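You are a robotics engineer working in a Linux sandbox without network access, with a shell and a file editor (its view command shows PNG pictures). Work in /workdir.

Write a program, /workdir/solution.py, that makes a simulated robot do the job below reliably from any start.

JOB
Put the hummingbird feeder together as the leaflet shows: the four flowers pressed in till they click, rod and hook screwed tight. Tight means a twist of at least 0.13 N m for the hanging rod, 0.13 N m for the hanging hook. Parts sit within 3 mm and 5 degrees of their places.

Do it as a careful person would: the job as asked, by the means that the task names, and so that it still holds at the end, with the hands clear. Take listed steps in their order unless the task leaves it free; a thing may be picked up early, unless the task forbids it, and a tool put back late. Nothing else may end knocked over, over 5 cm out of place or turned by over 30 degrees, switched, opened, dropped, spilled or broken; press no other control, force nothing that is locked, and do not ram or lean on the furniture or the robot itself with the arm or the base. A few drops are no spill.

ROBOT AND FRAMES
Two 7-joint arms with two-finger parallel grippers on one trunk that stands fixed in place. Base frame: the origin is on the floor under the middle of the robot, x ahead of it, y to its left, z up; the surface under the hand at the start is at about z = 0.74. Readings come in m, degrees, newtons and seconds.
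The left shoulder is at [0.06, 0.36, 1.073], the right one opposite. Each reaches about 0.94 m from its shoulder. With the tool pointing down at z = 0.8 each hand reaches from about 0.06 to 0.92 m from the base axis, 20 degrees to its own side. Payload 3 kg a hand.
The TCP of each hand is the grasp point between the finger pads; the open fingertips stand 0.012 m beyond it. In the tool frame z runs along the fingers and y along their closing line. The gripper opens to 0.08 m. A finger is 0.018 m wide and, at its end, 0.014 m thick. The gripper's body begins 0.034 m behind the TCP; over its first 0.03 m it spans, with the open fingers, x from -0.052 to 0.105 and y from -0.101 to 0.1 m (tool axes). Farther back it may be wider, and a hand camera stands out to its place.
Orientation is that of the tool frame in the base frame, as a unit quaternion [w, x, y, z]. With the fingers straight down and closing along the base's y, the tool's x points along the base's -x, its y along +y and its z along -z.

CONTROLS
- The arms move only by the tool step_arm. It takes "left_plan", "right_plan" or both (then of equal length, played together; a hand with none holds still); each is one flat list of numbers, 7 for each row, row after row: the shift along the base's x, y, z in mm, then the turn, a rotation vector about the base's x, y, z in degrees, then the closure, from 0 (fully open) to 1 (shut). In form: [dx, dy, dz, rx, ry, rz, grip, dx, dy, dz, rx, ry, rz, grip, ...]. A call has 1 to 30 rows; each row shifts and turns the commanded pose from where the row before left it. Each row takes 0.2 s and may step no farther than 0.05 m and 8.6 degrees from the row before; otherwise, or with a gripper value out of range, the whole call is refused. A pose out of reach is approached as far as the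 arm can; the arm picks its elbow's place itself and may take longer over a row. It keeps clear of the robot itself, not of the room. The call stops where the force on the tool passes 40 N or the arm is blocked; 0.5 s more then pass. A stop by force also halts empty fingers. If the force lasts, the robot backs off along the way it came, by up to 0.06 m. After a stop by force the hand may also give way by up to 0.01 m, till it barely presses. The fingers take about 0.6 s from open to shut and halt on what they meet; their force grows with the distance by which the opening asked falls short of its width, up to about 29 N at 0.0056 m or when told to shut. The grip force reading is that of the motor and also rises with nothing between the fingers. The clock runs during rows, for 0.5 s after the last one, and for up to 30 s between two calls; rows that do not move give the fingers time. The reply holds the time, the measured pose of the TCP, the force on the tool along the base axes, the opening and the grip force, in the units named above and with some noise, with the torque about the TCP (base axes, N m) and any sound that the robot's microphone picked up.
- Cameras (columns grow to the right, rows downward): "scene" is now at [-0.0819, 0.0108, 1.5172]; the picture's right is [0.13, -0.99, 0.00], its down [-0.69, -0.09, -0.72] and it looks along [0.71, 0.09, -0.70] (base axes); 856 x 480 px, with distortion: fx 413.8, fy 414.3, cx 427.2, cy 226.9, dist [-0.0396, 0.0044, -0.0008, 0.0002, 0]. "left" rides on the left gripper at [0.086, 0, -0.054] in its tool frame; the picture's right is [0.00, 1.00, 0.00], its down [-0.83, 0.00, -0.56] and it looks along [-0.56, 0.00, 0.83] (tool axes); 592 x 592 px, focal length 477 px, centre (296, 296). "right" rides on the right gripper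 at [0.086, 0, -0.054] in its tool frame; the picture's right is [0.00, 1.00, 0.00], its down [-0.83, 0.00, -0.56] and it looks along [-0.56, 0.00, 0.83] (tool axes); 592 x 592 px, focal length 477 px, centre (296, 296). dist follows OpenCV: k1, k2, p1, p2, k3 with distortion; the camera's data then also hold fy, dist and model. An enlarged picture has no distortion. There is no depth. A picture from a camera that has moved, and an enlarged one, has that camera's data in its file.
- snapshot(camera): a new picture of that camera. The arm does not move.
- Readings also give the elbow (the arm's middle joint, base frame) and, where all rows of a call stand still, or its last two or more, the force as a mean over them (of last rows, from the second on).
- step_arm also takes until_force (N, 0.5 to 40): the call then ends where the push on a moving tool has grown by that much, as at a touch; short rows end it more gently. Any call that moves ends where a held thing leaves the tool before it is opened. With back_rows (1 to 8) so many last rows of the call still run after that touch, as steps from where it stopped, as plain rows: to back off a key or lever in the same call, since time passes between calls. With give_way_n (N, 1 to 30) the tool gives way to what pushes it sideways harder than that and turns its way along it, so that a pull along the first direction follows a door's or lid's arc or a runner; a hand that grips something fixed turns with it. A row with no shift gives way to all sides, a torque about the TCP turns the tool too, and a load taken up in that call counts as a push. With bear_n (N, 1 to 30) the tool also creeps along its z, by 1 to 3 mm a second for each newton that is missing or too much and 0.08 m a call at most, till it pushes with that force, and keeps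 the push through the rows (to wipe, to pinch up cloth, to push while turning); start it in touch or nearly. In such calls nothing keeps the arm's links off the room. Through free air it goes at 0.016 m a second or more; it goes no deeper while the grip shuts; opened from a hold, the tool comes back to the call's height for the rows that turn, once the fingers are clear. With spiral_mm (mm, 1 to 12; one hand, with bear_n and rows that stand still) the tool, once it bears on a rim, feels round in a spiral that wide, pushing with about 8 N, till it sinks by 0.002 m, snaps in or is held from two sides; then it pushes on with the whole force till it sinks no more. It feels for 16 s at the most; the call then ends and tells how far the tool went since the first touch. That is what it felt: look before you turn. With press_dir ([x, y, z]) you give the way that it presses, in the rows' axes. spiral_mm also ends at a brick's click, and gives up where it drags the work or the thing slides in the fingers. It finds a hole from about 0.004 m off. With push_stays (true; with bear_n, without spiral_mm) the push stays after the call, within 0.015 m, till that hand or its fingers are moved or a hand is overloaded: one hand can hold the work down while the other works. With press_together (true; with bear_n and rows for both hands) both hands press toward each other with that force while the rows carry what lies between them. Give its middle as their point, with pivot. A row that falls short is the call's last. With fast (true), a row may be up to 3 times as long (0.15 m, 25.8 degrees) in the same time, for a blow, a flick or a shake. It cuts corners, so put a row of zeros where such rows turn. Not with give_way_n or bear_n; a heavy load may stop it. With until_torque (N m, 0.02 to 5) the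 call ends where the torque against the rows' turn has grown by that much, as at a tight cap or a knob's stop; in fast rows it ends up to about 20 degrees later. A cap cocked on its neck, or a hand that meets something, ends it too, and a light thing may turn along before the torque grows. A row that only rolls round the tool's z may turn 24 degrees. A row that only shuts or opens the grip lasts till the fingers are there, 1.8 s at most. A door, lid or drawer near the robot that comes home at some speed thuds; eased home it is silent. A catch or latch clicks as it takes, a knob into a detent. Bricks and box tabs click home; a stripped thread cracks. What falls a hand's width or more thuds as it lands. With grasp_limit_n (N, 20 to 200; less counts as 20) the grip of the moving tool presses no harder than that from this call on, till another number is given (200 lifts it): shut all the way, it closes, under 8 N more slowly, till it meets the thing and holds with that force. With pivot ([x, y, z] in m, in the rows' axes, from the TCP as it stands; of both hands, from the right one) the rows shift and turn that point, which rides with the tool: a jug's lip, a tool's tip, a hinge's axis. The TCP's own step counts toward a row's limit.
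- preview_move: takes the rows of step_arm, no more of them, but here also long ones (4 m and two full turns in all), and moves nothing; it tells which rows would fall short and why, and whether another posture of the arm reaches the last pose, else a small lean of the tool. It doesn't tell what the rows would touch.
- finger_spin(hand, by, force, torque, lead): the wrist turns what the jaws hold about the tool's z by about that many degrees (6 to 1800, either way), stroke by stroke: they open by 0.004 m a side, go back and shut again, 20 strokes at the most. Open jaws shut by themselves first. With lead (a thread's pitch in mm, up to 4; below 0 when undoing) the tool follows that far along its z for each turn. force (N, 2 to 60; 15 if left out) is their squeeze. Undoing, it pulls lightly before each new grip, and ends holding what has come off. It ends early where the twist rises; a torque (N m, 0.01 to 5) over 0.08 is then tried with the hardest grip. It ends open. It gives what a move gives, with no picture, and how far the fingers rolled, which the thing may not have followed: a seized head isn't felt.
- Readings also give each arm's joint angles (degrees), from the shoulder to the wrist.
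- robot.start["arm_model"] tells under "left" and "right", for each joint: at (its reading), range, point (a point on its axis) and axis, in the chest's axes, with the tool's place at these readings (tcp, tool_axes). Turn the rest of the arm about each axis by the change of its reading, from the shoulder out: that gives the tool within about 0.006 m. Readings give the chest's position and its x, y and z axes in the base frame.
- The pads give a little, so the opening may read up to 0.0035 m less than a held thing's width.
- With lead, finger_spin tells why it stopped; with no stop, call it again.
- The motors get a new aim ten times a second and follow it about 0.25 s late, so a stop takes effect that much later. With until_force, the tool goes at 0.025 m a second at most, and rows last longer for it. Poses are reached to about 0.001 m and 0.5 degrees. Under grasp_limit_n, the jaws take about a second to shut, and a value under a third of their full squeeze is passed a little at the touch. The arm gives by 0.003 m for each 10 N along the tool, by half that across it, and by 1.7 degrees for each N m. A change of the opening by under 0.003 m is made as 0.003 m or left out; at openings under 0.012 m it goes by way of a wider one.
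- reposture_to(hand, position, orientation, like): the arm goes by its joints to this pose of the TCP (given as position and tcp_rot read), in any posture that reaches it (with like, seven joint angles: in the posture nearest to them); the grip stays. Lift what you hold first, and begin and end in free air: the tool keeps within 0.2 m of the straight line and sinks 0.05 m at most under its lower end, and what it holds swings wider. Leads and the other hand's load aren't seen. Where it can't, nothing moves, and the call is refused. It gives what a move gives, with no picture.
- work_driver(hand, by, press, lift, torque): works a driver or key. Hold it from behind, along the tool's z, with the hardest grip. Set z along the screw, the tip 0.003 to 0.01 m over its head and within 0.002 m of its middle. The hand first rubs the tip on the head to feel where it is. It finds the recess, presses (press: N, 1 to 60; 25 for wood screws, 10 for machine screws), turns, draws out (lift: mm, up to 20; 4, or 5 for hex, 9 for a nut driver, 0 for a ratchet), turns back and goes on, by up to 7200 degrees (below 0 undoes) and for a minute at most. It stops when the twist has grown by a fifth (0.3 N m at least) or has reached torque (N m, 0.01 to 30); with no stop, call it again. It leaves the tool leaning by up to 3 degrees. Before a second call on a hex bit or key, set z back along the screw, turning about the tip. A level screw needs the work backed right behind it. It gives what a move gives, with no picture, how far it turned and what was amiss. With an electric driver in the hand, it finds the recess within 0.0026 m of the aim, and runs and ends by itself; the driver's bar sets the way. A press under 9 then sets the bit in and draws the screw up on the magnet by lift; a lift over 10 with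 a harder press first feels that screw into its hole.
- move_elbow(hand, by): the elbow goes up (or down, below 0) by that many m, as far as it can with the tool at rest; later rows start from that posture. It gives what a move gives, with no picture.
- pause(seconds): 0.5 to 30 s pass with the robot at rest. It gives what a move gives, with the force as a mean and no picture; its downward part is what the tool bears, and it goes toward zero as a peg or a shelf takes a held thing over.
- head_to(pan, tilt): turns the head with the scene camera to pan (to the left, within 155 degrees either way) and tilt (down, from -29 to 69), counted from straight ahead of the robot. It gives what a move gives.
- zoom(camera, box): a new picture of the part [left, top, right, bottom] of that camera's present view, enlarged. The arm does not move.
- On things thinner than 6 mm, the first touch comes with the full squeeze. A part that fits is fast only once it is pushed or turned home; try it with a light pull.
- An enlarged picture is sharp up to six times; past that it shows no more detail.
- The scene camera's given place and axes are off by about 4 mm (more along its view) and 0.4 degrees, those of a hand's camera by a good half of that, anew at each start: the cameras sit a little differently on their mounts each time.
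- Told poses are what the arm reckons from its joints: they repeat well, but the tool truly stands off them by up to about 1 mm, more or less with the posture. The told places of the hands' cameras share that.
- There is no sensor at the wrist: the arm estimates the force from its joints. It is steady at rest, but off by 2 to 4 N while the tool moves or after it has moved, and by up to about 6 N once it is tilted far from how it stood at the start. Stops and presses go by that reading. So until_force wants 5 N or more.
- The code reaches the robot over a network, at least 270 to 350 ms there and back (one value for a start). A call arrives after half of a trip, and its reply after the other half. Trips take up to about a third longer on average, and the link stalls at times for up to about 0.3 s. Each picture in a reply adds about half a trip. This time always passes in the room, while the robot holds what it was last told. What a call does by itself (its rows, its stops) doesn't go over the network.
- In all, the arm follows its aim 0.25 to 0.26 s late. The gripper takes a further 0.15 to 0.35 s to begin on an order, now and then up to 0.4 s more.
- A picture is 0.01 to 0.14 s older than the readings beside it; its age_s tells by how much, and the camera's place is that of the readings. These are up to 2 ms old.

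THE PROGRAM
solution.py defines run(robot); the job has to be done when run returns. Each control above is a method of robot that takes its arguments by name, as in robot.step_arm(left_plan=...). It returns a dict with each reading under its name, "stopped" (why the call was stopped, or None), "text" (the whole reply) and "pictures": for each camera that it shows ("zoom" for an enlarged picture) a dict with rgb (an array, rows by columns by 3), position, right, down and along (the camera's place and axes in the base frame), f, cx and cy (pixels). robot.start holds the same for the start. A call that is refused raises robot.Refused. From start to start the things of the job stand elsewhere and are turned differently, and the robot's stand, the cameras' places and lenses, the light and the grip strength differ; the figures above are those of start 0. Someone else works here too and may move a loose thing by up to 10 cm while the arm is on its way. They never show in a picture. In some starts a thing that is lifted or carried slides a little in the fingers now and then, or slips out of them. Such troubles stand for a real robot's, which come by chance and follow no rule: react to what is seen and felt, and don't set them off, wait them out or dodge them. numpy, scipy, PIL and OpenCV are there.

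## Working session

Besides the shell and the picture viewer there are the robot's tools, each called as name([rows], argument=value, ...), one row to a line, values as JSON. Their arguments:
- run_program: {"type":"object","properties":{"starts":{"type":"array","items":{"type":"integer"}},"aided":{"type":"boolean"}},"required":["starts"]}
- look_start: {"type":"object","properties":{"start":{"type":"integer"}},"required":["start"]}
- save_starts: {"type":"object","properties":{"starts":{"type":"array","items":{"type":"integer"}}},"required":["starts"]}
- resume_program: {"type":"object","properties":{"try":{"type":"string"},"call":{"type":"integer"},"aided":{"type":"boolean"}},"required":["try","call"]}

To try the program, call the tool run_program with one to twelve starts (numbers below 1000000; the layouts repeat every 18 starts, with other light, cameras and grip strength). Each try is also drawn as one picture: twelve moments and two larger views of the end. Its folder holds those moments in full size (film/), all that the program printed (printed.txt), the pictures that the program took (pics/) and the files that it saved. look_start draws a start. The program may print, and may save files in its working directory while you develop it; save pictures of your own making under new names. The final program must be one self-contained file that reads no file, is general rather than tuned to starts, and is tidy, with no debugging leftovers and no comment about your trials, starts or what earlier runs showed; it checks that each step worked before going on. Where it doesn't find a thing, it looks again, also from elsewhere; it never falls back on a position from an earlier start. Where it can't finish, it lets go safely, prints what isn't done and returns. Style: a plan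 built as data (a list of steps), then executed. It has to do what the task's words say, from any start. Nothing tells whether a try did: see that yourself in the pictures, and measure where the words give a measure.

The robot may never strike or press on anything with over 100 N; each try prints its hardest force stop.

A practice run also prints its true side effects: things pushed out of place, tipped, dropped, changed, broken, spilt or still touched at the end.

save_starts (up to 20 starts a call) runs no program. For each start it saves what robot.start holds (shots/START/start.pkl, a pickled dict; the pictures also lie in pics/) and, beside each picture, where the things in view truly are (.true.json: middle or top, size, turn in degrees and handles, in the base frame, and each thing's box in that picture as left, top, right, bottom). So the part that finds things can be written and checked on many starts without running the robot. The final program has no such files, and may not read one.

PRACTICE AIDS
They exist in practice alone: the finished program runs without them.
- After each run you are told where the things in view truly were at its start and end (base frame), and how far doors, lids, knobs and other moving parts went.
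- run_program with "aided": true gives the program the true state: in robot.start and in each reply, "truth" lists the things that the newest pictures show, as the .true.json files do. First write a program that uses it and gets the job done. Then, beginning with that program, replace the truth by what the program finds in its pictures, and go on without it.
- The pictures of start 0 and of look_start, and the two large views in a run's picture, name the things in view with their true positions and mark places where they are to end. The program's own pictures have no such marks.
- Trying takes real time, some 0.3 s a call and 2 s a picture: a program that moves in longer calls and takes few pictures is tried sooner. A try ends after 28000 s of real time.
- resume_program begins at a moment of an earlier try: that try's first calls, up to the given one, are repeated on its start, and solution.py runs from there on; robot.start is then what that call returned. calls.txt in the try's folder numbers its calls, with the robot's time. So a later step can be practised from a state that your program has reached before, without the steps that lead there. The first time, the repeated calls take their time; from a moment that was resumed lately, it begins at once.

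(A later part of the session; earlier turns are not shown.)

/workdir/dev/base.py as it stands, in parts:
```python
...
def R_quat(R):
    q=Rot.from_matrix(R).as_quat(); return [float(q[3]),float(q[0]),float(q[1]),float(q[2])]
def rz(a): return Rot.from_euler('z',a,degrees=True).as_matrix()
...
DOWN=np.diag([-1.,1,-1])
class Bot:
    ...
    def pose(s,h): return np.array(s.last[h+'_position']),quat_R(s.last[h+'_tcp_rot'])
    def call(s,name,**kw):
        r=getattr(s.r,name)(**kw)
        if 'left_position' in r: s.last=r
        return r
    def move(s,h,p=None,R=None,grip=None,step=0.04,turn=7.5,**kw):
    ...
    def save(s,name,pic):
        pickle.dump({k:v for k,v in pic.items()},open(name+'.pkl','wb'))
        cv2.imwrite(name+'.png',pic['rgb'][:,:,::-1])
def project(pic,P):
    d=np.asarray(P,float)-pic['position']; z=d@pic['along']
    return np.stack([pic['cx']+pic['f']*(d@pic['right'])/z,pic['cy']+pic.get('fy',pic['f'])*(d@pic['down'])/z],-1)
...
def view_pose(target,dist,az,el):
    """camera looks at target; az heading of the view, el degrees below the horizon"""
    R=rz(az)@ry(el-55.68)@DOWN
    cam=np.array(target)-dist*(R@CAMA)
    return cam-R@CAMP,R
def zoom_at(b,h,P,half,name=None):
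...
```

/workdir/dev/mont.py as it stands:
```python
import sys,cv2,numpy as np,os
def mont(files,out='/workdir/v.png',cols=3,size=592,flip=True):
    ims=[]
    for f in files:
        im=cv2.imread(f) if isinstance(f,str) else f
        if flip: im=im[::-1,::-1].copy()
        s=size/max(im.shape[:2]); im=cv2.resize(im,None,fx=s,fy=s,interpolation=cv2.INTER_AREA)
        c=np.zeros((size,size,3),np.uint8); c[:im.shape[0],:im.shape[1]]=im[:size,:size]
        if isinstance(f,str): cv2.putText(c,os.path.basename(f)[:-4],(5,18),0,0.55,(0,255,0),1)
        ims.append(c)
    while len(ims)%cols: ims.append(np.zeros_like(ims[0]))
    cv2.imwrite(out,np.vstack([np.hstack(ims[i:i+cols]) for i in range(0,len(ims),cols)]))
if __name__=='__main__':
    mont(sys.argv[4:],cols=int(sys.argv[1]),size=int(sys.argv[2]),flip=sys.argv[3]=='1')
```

View /workdir/v1.png

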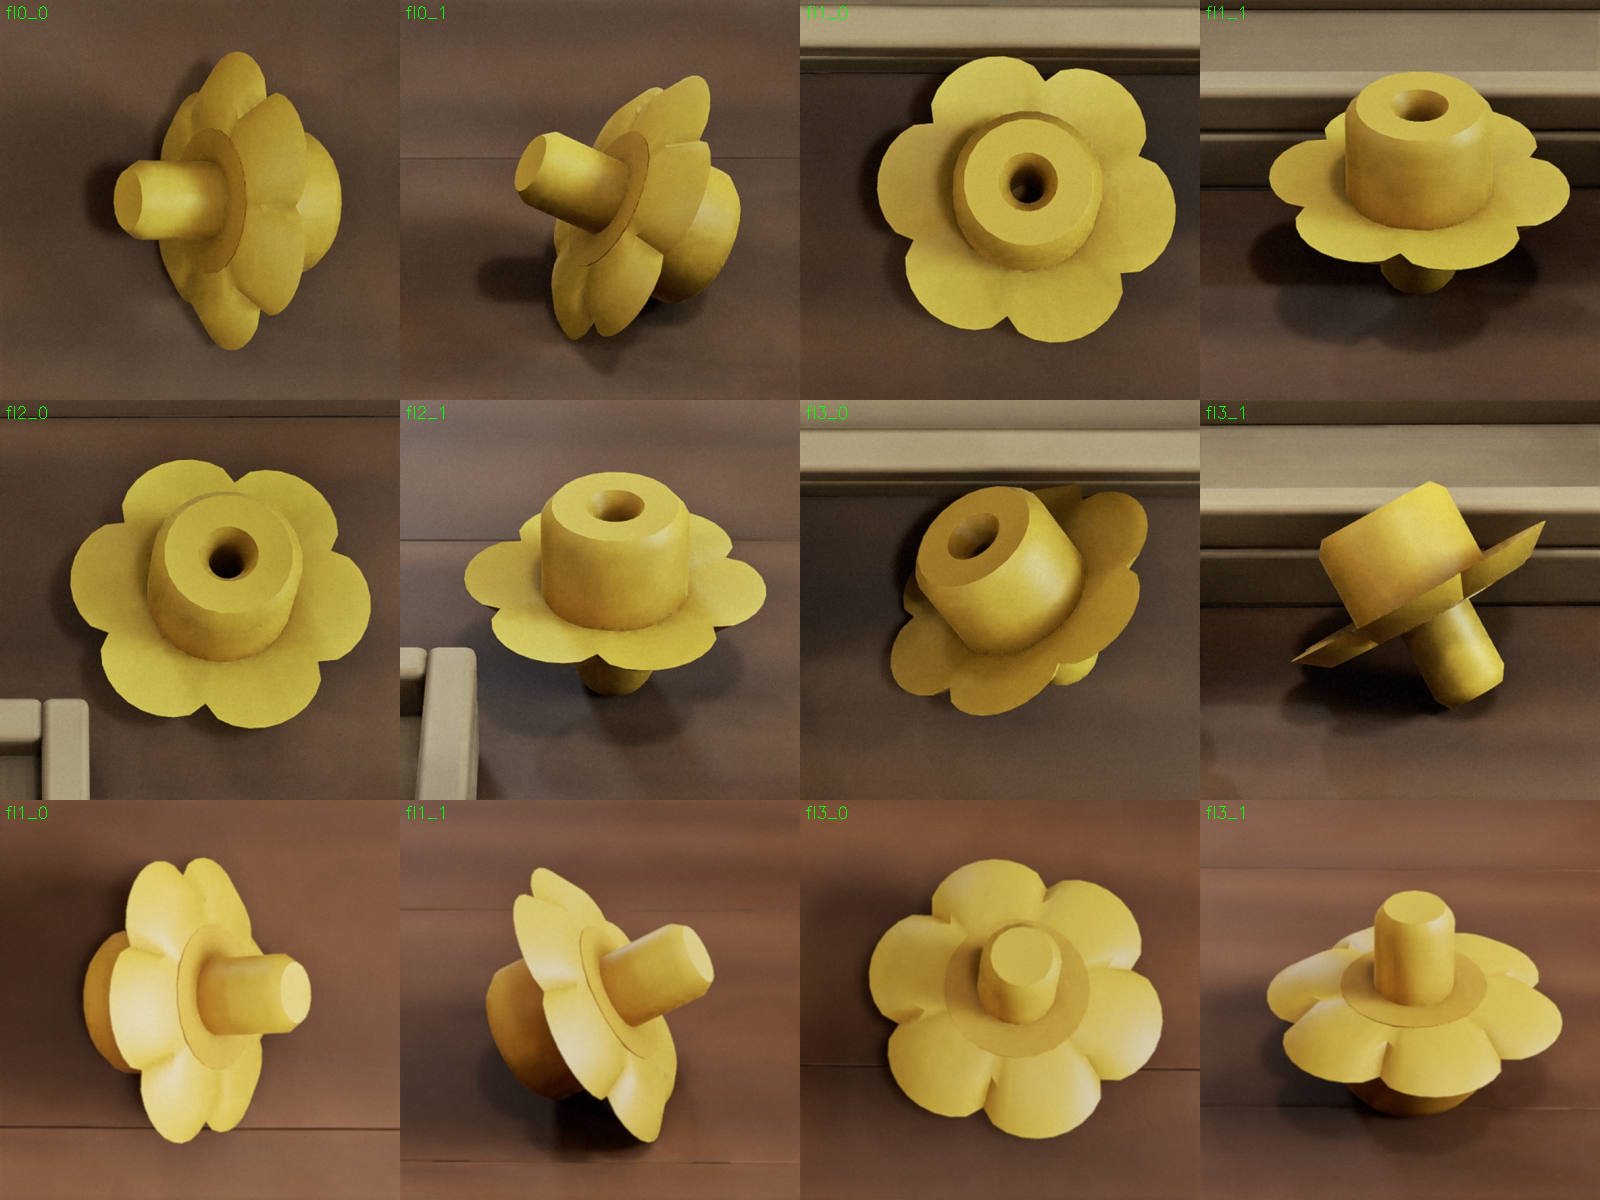

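View /workdir/v2.png

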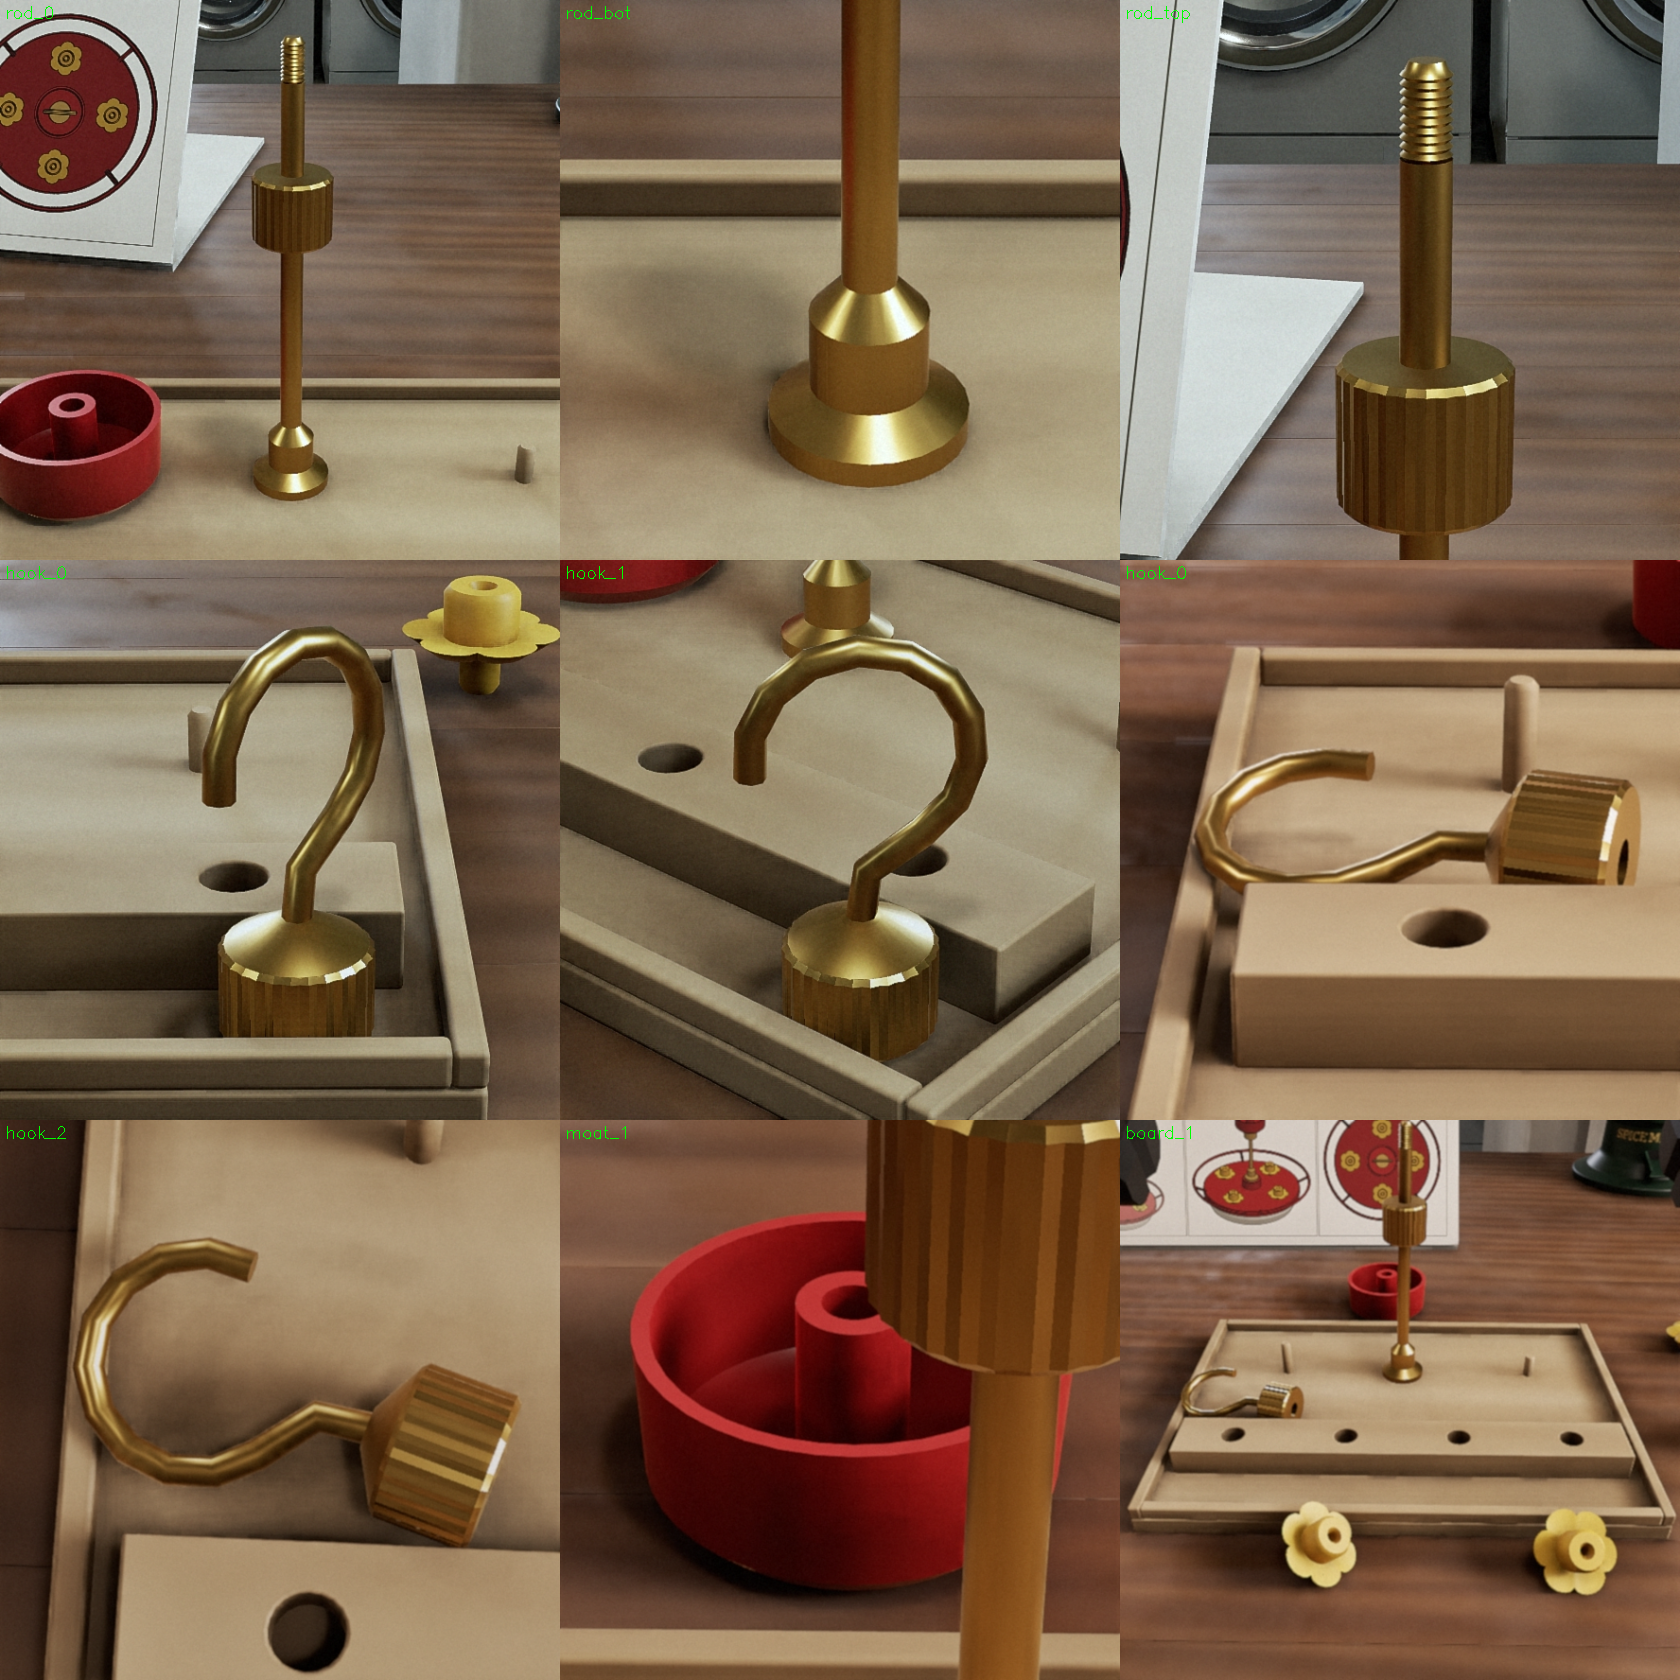

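View /workdir/v3.png

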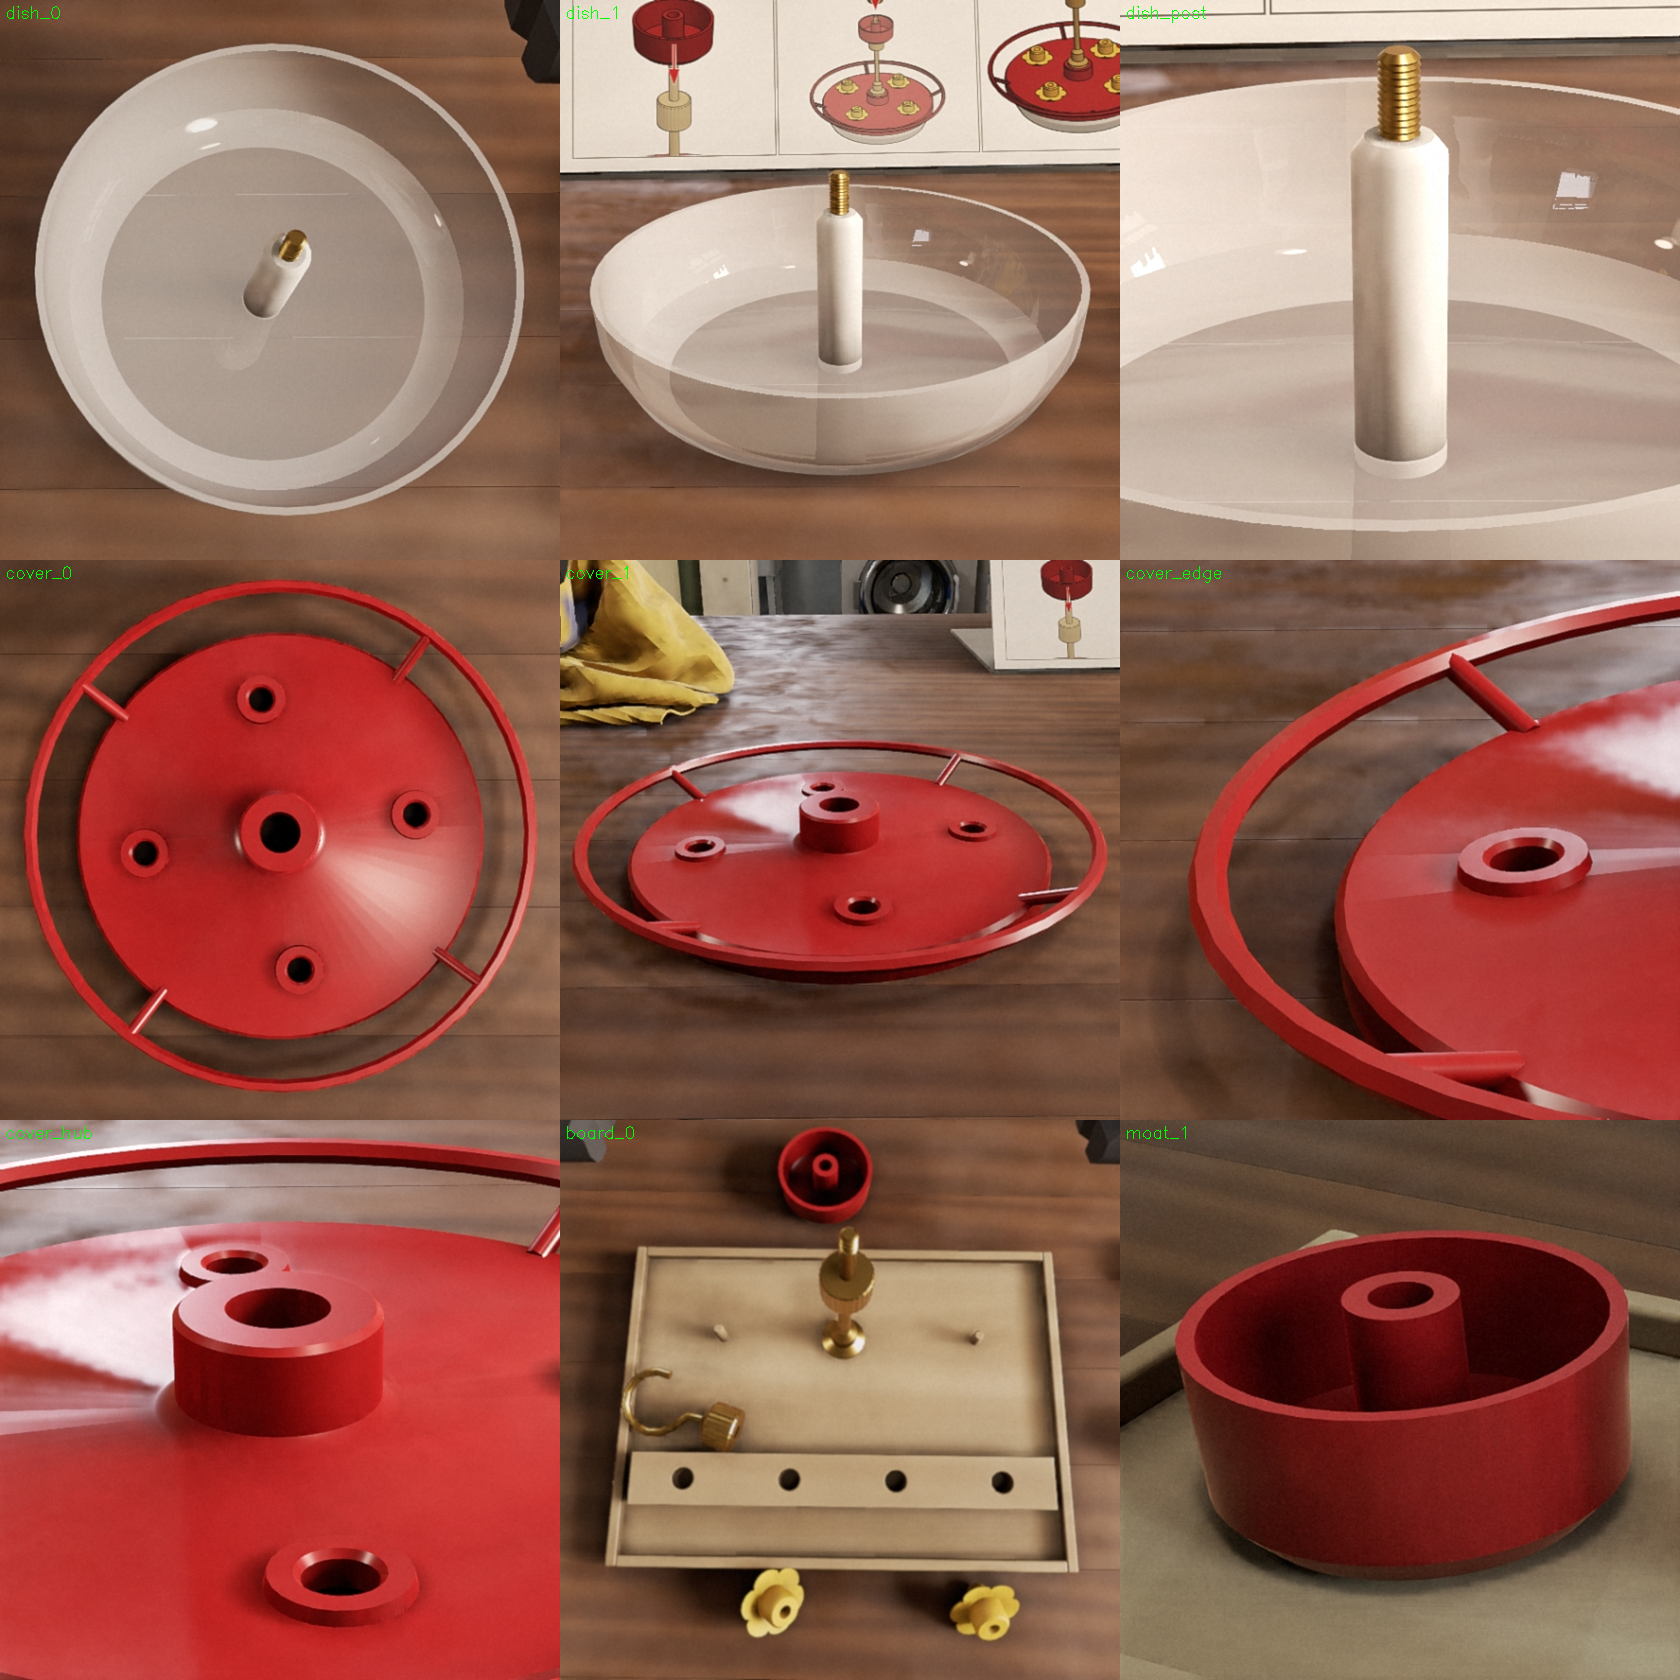

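```bash
cd /workdir; cat > dev/feat.py <<'EOF'
import sys,pickle,cv2,numpy as np
sys.path.insert(0,'dev')
from mont import mont
ims=[]
for f in ['runs/003_start0/board_0.pkl','runs/003_start0/hook_2.pkl','runs/003_start1/hook_0.pkl','runs/003_start0/dish_0.pkl']:
    rgb=pickle.load(open(f,'rb'))['rgb'].astype(np.float32)
    rgb=cv2.GaussianBlur(rgb,(0,0),1.0)
    L=np.log(rgb+8)
    Y=L[...,1]-L[...,2]; R=L[...,0]-L[...,1]
    print(f,np.median(Y),np.median(R))
    ims.append(rgb[:,:,::-1].astype(np.uint8))
    for X in (Y,R): ims.append(cv2.applyColorMap(np.clip(X*200,0,255).astype(np.uint8),cv2.COLORMAP_TURBO))
mont(ims,cols=6,size=300)
EOF
python3 dev/feat.py; python3 - <<'EOF'
import pickle,numpy as np,cv2,sys
sys.path.insert(0,'/workdir/dev')
from mont import mont
ims=[]
for s in range(18):
    d=pickle.load(open(f'/workdir/shots/{s}/start.pkl','rb'))
    ims.append(d['pictures']['right']['rgb'][:,:,::-1])
    print(s,d['pictures']['right']['f'],d['pictures']['left']['f'],d['pictures']['right']['cx'],d['pictures']['scene']['f'])
mont(ims,out='/workdir/v1.png',cols=6,size=300)
EOF
```

```text
runs/003_start0/board_0.pkl 0.28860378 0.29388
runs/003_start0/hook_2.pkl 0.28234506 0.19570303
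runs/003_start1/hook_0.pkl 0.2228651 0.15383244
runs/003_start0/dish_0.pkl 0.11728799 0.17395902
0 476.7 476.7 296.0 413.8
1 476.7 476.7 296.0 401.7
2 476.7 476.7 296.0 366.8
3 476.7 476.7 296.0 389.5
4 476.7 476.7 296.0 362.7
5 476.7 476.7 296.0 423.8
6 476.7 476.7 296.0 440.7
7 476.7 476.7 296.0 393.3
8 476.7 476.7 296.0 353.1
9 476.7 476.7 296.0 412.6
10 476.7 476.7 296.0 332.8
11 476.7 476.7 296.0 338.7
12 476.7 476.7 296.0 422.9
13 476.7 476.7 296.0 423.7
14 476.7 476.7 296.0 334.9
15 476.7 476.7 296.0 376.6
16 476.7 476.7 296.0 425.2
17 476.7 476.7 296.0 385.7
```

View /workdir/v.png

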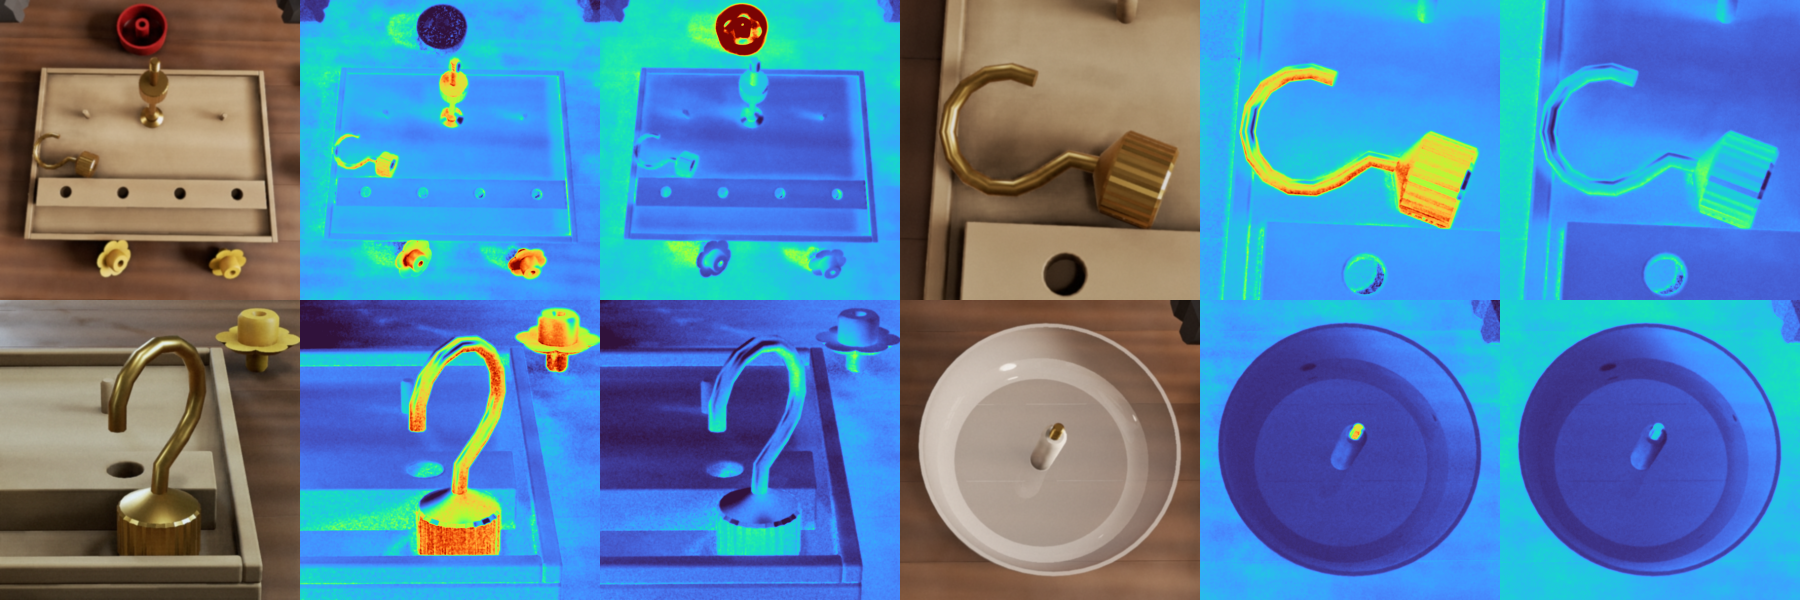

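View /workdir/v1.png

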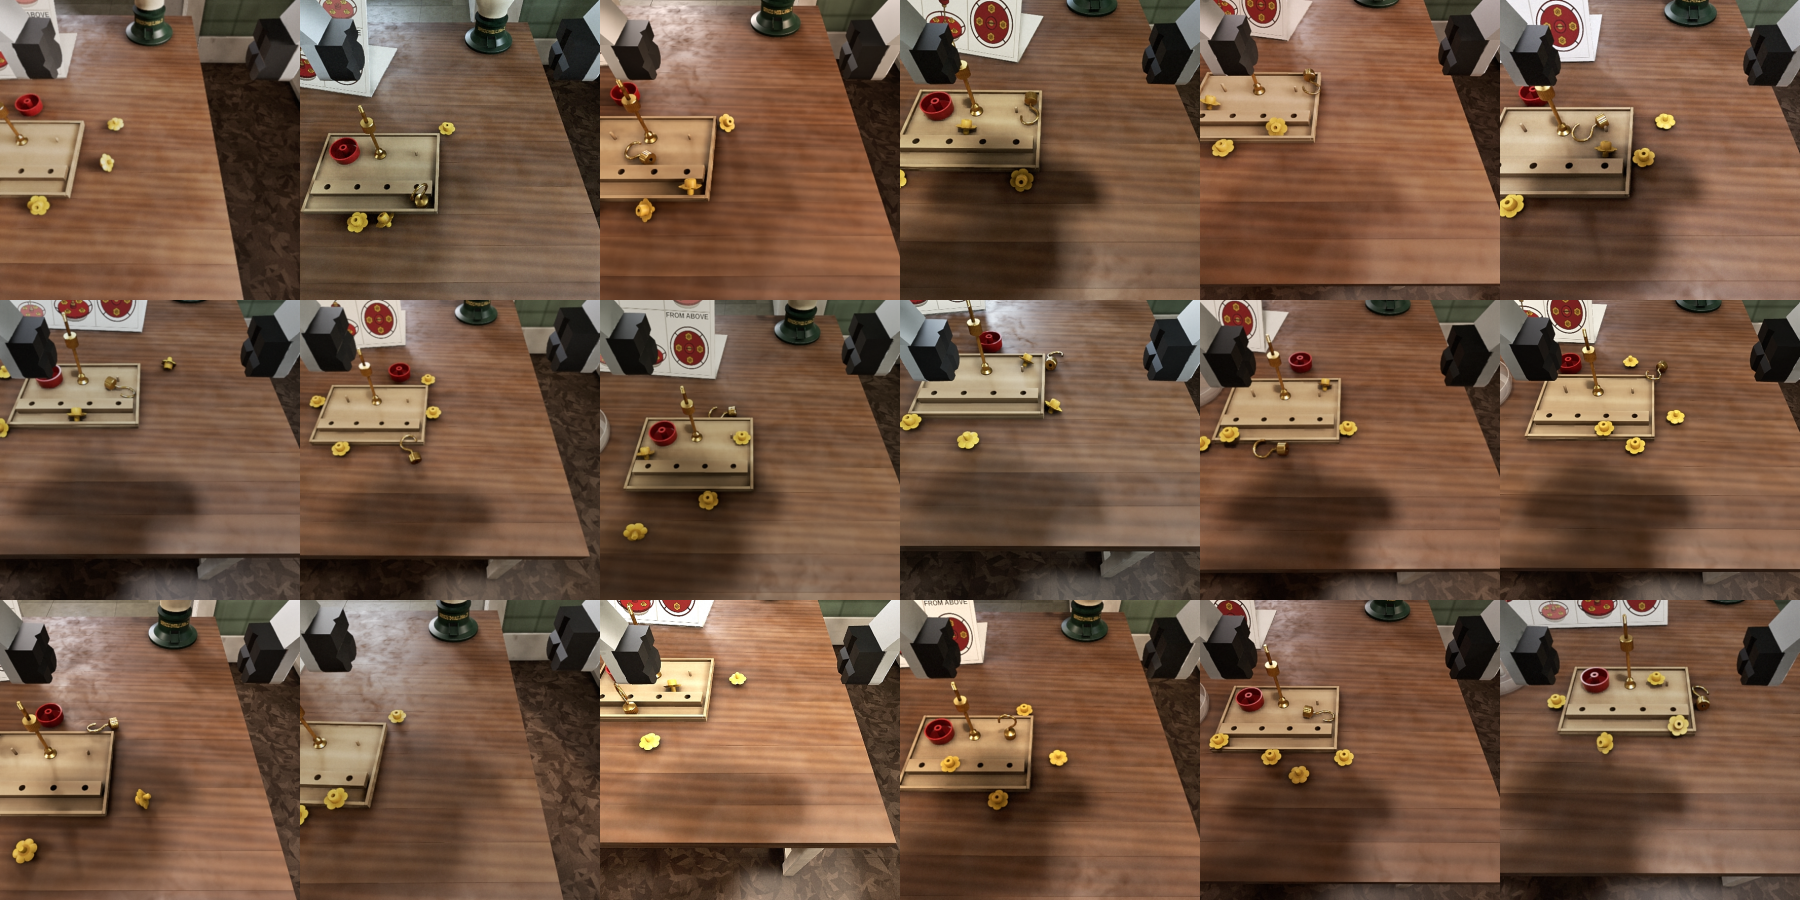

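```bash
cd /workdir; cat > dev/kin.py <<'EOF'
def skew(v):
    v = np.asarray(v, float)
    k = np.zeros(v.shape[:-1] + (3, 3))
    k[..., 0, 1], k[..., 0, 2], k[..., 1, 2] = -v[..., 2], v[..., 1], -v[..., 0]
    return k - np.swapaxes(k, -1, -2)


class Arm:
    """Kinematics of one arm, for whole batches of postures (degrees)."""
    EASY = np.array([0., 15., 0., 110., 0., 65., -45.])

    def __init__(self, model, chest):
        self.at = np.array(model["at"], float)
        self.low, self.high = np.array(model["range"], float).T
        self.points = np.array(model["point"], float) + chest
        axes = np.array(model["axis"], float)
        self.axes = axes / np.linalg.norm(axes, axis=1, keepdims=True)
        self.tcp = np.array(model["tcp"], float) + chest
        self.tool = Rot.from_matrix(np.array(model["tool_axes"], float).T).as_matrix()
        self.shoulder = self.points[0]

    def forward(self, q):
        """Tool place, tool axes, and a point and the axis of every joint."""
        angles = np.radians(np.atleast_2d(q) - self.at)
        n = len(angles)
        R, t = np.tile(np.eye(3), (n, 1, 1)), np.zeros((n, 3))
        points, axes = np.zeros((n, 7, 3)), np.zeros((n, 7, 3))
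        for j in range(7):
            points[:, j], axes[:, j] = R @ self.points[j] + t, R @ self.axes[j]
            k, a = skew(self.axes[j]), angles[:, j, None, None]
            R = R @ (np.eye(3) + np.sin(a) * k + (1 - np.cos(a)) * (k @ k))
            t = points[:, j] - R @ self.points[j]
        return R @ self.tcp + t, R @ self.tool, points, axes

    def solve(self, p, R, seed, rounds=50):
        """Postures near the seeds that reach the poses, and whether they do."""
        p, R = np.reshape(p, (-1, 3)), np.reshape(R, (-1, 3, 3))
        q = np.array(np.broadcast_to(seed, (len(p), 7)), float)
        weight = np.array([1, 1, 1, .3, .3, .3])
        for i in range(rounds + 1):
            p0, R0, points, axes = self.forward(q)
            turn = Rot.from_matrix(R @ R0.transpose(0, 2, 1)).as_rotvec()
            error = np.hstack([p - p0, turn]) * weight
            if i == rounds:
                break
            J = np.concatenate([np.cross(axes, p0[:, None] - points), axes], 2)
            J = J.transpose(0, 2, 1) * weight[:, None]
            inverse = J.transpose(0, 2, 1) @ np.linalg.inv(J @ J.transpose(0, 2, 1) + 2e-4 * np.eye(6))
            step = np.degrees(inverse @ error[..., None])[..., 0]
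            if i < rounds - 8:
                wish = (self.EASY - q) * [.02, 0, .08, 0, .05, 0, 0]
                wish += 0.5 * (np.clip(q, self.low + 25, self.high - 25) - q)
                step += wish - (inverse @ (J @ wish[..., None]))[..., 0]
            step *= np.minimum(1, 15 / (np.abs(step).max(1, keepdims=True) + 1e-9))
            q = np.clip(q + step, self.low + 1, self.high - 1)
        return q, np.linalg.norm(error, axis=1) < 1.5e-3

    def posture(self, p, R):
        """An elbow-up posture for every pose, and its room to the joint limits (degrees; below 0: none)."""
        p, R = np.reshape(p, (-1, 3)), np.reshape(R, (-1, 3, 3))
        best, room = np.zeros((len(p), 7)), np.full(len(p), -1.)
        for last in (-45., -150., 60.):
            todo = np.flatnonzero(room < 20)
            if not len(todo):
                break
            seed = self.EASY.copy()
            seed[6] = last
            q, ok = self.solve(p[todo], R[todo], seed)
            new = np.where(ok, self.room(q), -1.)
            better = new > room[todo]
            best[todo[better]], room[todo[better]] = q[better], new[better]
        return best, room

    def room(self, q):
        gaps = np.minimum(q - self.low, self.high - q)
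        gaps[..., 3] = np.minimum(gaps[..., 3], q[..., 3] - 30)
        return gaps.min(-1)
EOF
cat dev/base.py dev/kin.py > dev/t.py; cat >> dev/t.py <<'EOF'
import time
d=pickle.load(open('shots/1/start.pkl','rb'))
A={h:Arm(d['arm_model'][h],np.array(d['chest position'])) for h in('left','right')}
print(A['right'].forward([[24.8, 70.3, 10.9, 25.0, 1.2, 105.1, 30.5],[31.9, 27.7, -32.8, 111.5, -132.3, -32.3, 119.9]])[0],'want .6839 .0137 .932 / .5886 -.2413 .9048')
for r in (0.7,0.76,0.78,0.79,0.8):
    print(r,A['right'].posture([0.06+r,-0.36,0.76],DOWN))
# facing hands
for h,s in(('left',-1),('right',1)):
  for roll in (0,90,180,270):
    z=np.array([0,s,0.]);x=Rot.from_rotvec(z*np.radians(roll)).apply([0,0,1.]);R=np.c_[x,np.cross(z,x),z]
    q,room=A[h].posture([0.55,0,0.95],R); print(h,roll,x.round(),q.round(),room.round())
t=time.time();N=500
A['right'].posture(np.random.rand(N,3)*[.3,.4,.1]+[.55,-.3,.75],np.array([rz(a)@DOWN for a in np.random.rand(N)*360]));print(time.time()-t)
EOF
python3 dev/t.py
```

```text
[[ 0.68389258  0.01336549  0.93119132]
 [ 0.58926854 -0.24215369  0.90517729]] want .6839 .0137 .932 / .5886 -.2413 .9048
0.7 (array([[ 0.74659463, 51.63479501, -0.86592962, 87.67919375,  1.03715489,
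        40.69308274, -0.57355429]]), array([47.36520499]))
0.76 (array([[ 0.48922163, 63.42542944, -0.73785429, 64.91946958,  0.83793413,
        51.65922063, -0.35786942]]), array([34.91946958]))
0.78 (array([[ 0.37208147, 69.41910383, -0.66767736, 53.55527057,  0.74192334,
        57.02833152, -0.26404076]]), array([23.55527057]))
0.79 (array([[ 0.29750827, 73.70732536, -0.61975849, 45.50438295,  0.67856712,
        60.79013471, -0.20545677]]), array([15.50438295]))
0.8 (array([[0., 0., 0., 0., 0., 0., 0.]]), array([-1.]))
left 0 [0. 0. 1.] [[  3.  27.  17. 124. 102.  75.  27.]] [50.]
left 90 [-1.  0.  0.] [[  1.  27.  18. 124. 102.  74. -63.]] [50.]
left 180 [-0.  0. -1.] [[   2.   27.   18.  124.  102.   74. -153.]] [50.]
left 270 [ 1.  0. -0.] [[ -3.  28.  24. 124. 101.  72. 116.]] [3.]
right 0 [0. 0. 1.] [[  3.  27.  17. 124. 102.  75.  27.]] [50.]
right 90 [1. 0. 0.] [[ -3.  28.  24. 124. 101.  72. 116.]] [3.]
right 180 [ 0.  0. -1.] [[   2.   27.   18.  124.  102.   74. -153.]] [50.]
right 270 [-1.  0. -0.] [[  2.  27.  18. 124. 102.  74. -63.]] [50.]
0.20422983169555664
```

```bash
cd /workdir; cat >> dev/base.py <<'EOF'
def repost(b,A,h,p,R):
    q,room=A[h].posture(p,R)
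    r=b.call('reposture_to',hand=h,position=[float(x) for x in p],orientation=R_quat(R),like=[float(x) for x in q[0]])
    print('repost',h,np.round(p,3),'want',q[0].round(),room.round(),'got',r[h+'_joint angles'],r[h+'_position'],r['stopped'],r['clock'])
    return r
def arms(robot):
    return {h:Arm(robot.start['arm_model'][h],np.array(robot.start['chest position'])) for h in('left','right')}
def grip(b,h,g,**kw):
    b.grip[h]=g
    return b.call('step_arm',**{h+'_plan':[0,0,0,0,0,0,g]},**kw)
def full(b,h,name,box=None):
    pic=b.call('snapshot',camera=h)['pictures'][h] if box is None else b.call('zoom',camera=h,box=box)['pictures']['zoom']
    pic['tcp'],pic['R']=b.pose(h); pic['read']={k:v for k,v in b.last.items() if k not in('pictures','text')}
    b.save(name,pic); return pic
EOF
cat dev/base.py dev/kin.py > solution.py; cat >> solution.py <<'EOF'
def run(robot):
    b=Bot(robot); A=arms(robot)
    b.move('left',[0.5,0.35,1.0])
    b.move('right',[0.52,-0.3,0.85])
    for g in (0,0.25,0.5,0.75,1):
        r=grip(b,'right',g); print(g,r['right_opening'],r['right_finger_force'],r['clock'])
        w=r['right_opening']/2
        u=296+477*(w+0.008)/0.095
        full(b,'right',f'own{int(g*100)}',[int(min(u-90,592-180)),412,int(min(u+90,592)),592])
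    full(b,'right','own_shut')
    grip(b,'right',0)
    P=np.array([0.52,-0.02,0.88])
    p,R=view_pose(P+[0,0.03,0],0.36,0,88)
    repost(b,A,'right',p,R)
    z=np.array([0,-1,0.])
    grip(b,'left',0.5)
    for name,x in(('side',[-1,0,0]),('flat',[0,0,-1])):
        x=np.array(x,float); RL=np.c_[x,np.cross(z,x),z]
        r=repost(b,A,'left',P,RL); print(r['text'][:200])
        full(b,'right','g_'+name)
        pic=zoom_at(b,'right',P+[0,0.015,0],0.045); pic['other']=b.pose('left'); b.save('gz_'+name,pic)
EOF
```

```text
(no output)
```

run_program(starts=[0])

```text
start 0: the program ran to its end; ended at 30 s after 22 calls; force stops 0; side effects: none; picture: runs/004_start0/film.png
truly, at the start (base frame, m): nectar dish middle [0.768, 0.102, 0.772], turned -135.0 degrees; feeder cover middle [0.633, 0.36, 0.752], turned -82.0 degrees; ant moat middle [0.858, -0.124, 0.752], turned -72.0 degrees; feeder flower middle [0.641, -0.103, 0.751], turned -128.0 degrees; feeder flower middle [0.718, -0.304, 0.753], turned 149.0 degrees; feeder flower middle [0.639, -0.201, 0.751], turned -6.0 degrees; feeder flower middle [0.81, -0.309, 0.751], turned 44.0 degrees; hanging rod middle [0.767, -0.135, 0.812], turned -90.0 degrees; hanging hook middle [0.727, -0.056, 0.758], turned 161.0 degrees; feeder parts board middle [0.735, -0.135, 0.753], turned -90.0 degrees
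truly, at the end (base frame, m): nectar dish middle [0.768, 0.102, 0.772], turned -135.0 degrees; feeder cover middle [0.633, 0.36, 0.752], turned -82.0 degrees; ant moat middle [0.858, -0.124, 0.752], turned -72.0 degrees; feeder flower middle [0.641, -0.103, 0.751], turned -128.0 degrees; feeder flower middle [0.718, -0.304, 0.753], turned 149.0 degrees; feeder flower middle [0.639, -0.201, 0.751], turned -6.0 degrees; feeder flower middle [0.81, -0.309, 0.751], turned 44.0 degrees; hanging rod middle [0.767, -0.135, 0.812], turned -90.0 degrees; hanging hook middle [0.727, -0.056, 0.758], turned 161.0 degrees; feeder parts board middle [0.735, -0.135, 0.753], turned -90.0 degrees
0 0.08 0.0 5.0
0.25 0.06 0.0 7.1
0.5 0.04 0.1 9.1
0.75 0.02 0.0 11.1
1 0.0 22.9 13.1
repost right [0.551 0.01  1.148] want [ 26.  33.   8.  59.  14. 115.  36.] [29.] got [24.7, 33.1, 9.6, 59.5, 13.4, 114.5, 36.8] [0.5509, 0.0101, 1.148] None 19.6
repost left [ 0.52 -0.02  0.88] want [ -1.  37.  24. 124. 103.  71. -73.] [50.] got [-0.6, 36.8, 23.3, 123.8, 103.0, 71.1, -72.9] [0.5198, -0.0199, 0.8801] None 24.6
clock: 24.6
left_position: [0.5198, -0.0199, 0.8801]
left_tcp_rot: [-0.002, -0.001, -0.706, 0.708]
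left_force: [-2.3, 0.4, -2.2]
left_wrist_torque: [-0.26, 0.01, -0.29]
left_opening: 0.04
left_finger_
repost left [ 0.52 -0.02  0.88] want [  -0.   37.   23.  124.  103.   71. -163.] [46.] got [0.1, 36.7, 22.6, 123.6, 103.0, 71.4, -162.8] [0.52, -0.02, 0.8798] None 28.9
clock: 28.9
left_position: [0.52, -0.02, 0.8798]
left_tcp_rot: [0.501, 0.501, 0.499, -0.5]
left_force: [-1.6, 0.3, -1.6]
left_wrist_torque: [-0.26, 0.05, -0.16]
left_opening: 0.04
left_finger_force: 0
```

```bash
cd /workdir; cat > dev/t.py <<'EOF'
import sys,pickle,cv2,numpy as np
sys.path.insert(0,'dev')
from base import *
from mont import mont
D='runs/004_start0/'
def gam(im): return (255*(im/255.)**0.55).astype(np.uint8)
ims=[]
for n,ax in(('side',(0,2)),('flat',(1,2))):
    pic=pickle.load(open(D+f'gz_{n}.pkl','rb')); p,R=pic['other']
    for pc in (pickle.load(open(D+f'g_{n}.pkl','rb')),pic):
        im=gam(pc['rgb'][:,:,::-1].copy())
        st=10 if pc is pic else 50
        for a in range(-150,151,st):
            for b_ in range(-250,31,st) if st==50 else range(-60,31,10):
                v=np.zeros(3);v[ax[0]]=a/1000;v[ax[1]]=b_/1000
                if n=='side' and st==10: v[1]=0.02*np.sign(R[2,1])
                u=project(pc,p+R@v); cv2.circle(im,tuple(int(x) for x in u),4 if a==0 and b_==0 else 1,(0,255,0),-1)
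        ims.append(im)
ims+= [gam(cv2.imread(D+'own50.png')),gam(cv2.imread(D+'own100.png'))]
mont(ims,cols=3,size=592,flip=False)
EOF
python3 dev/t.py
```

```text
(no output)
```

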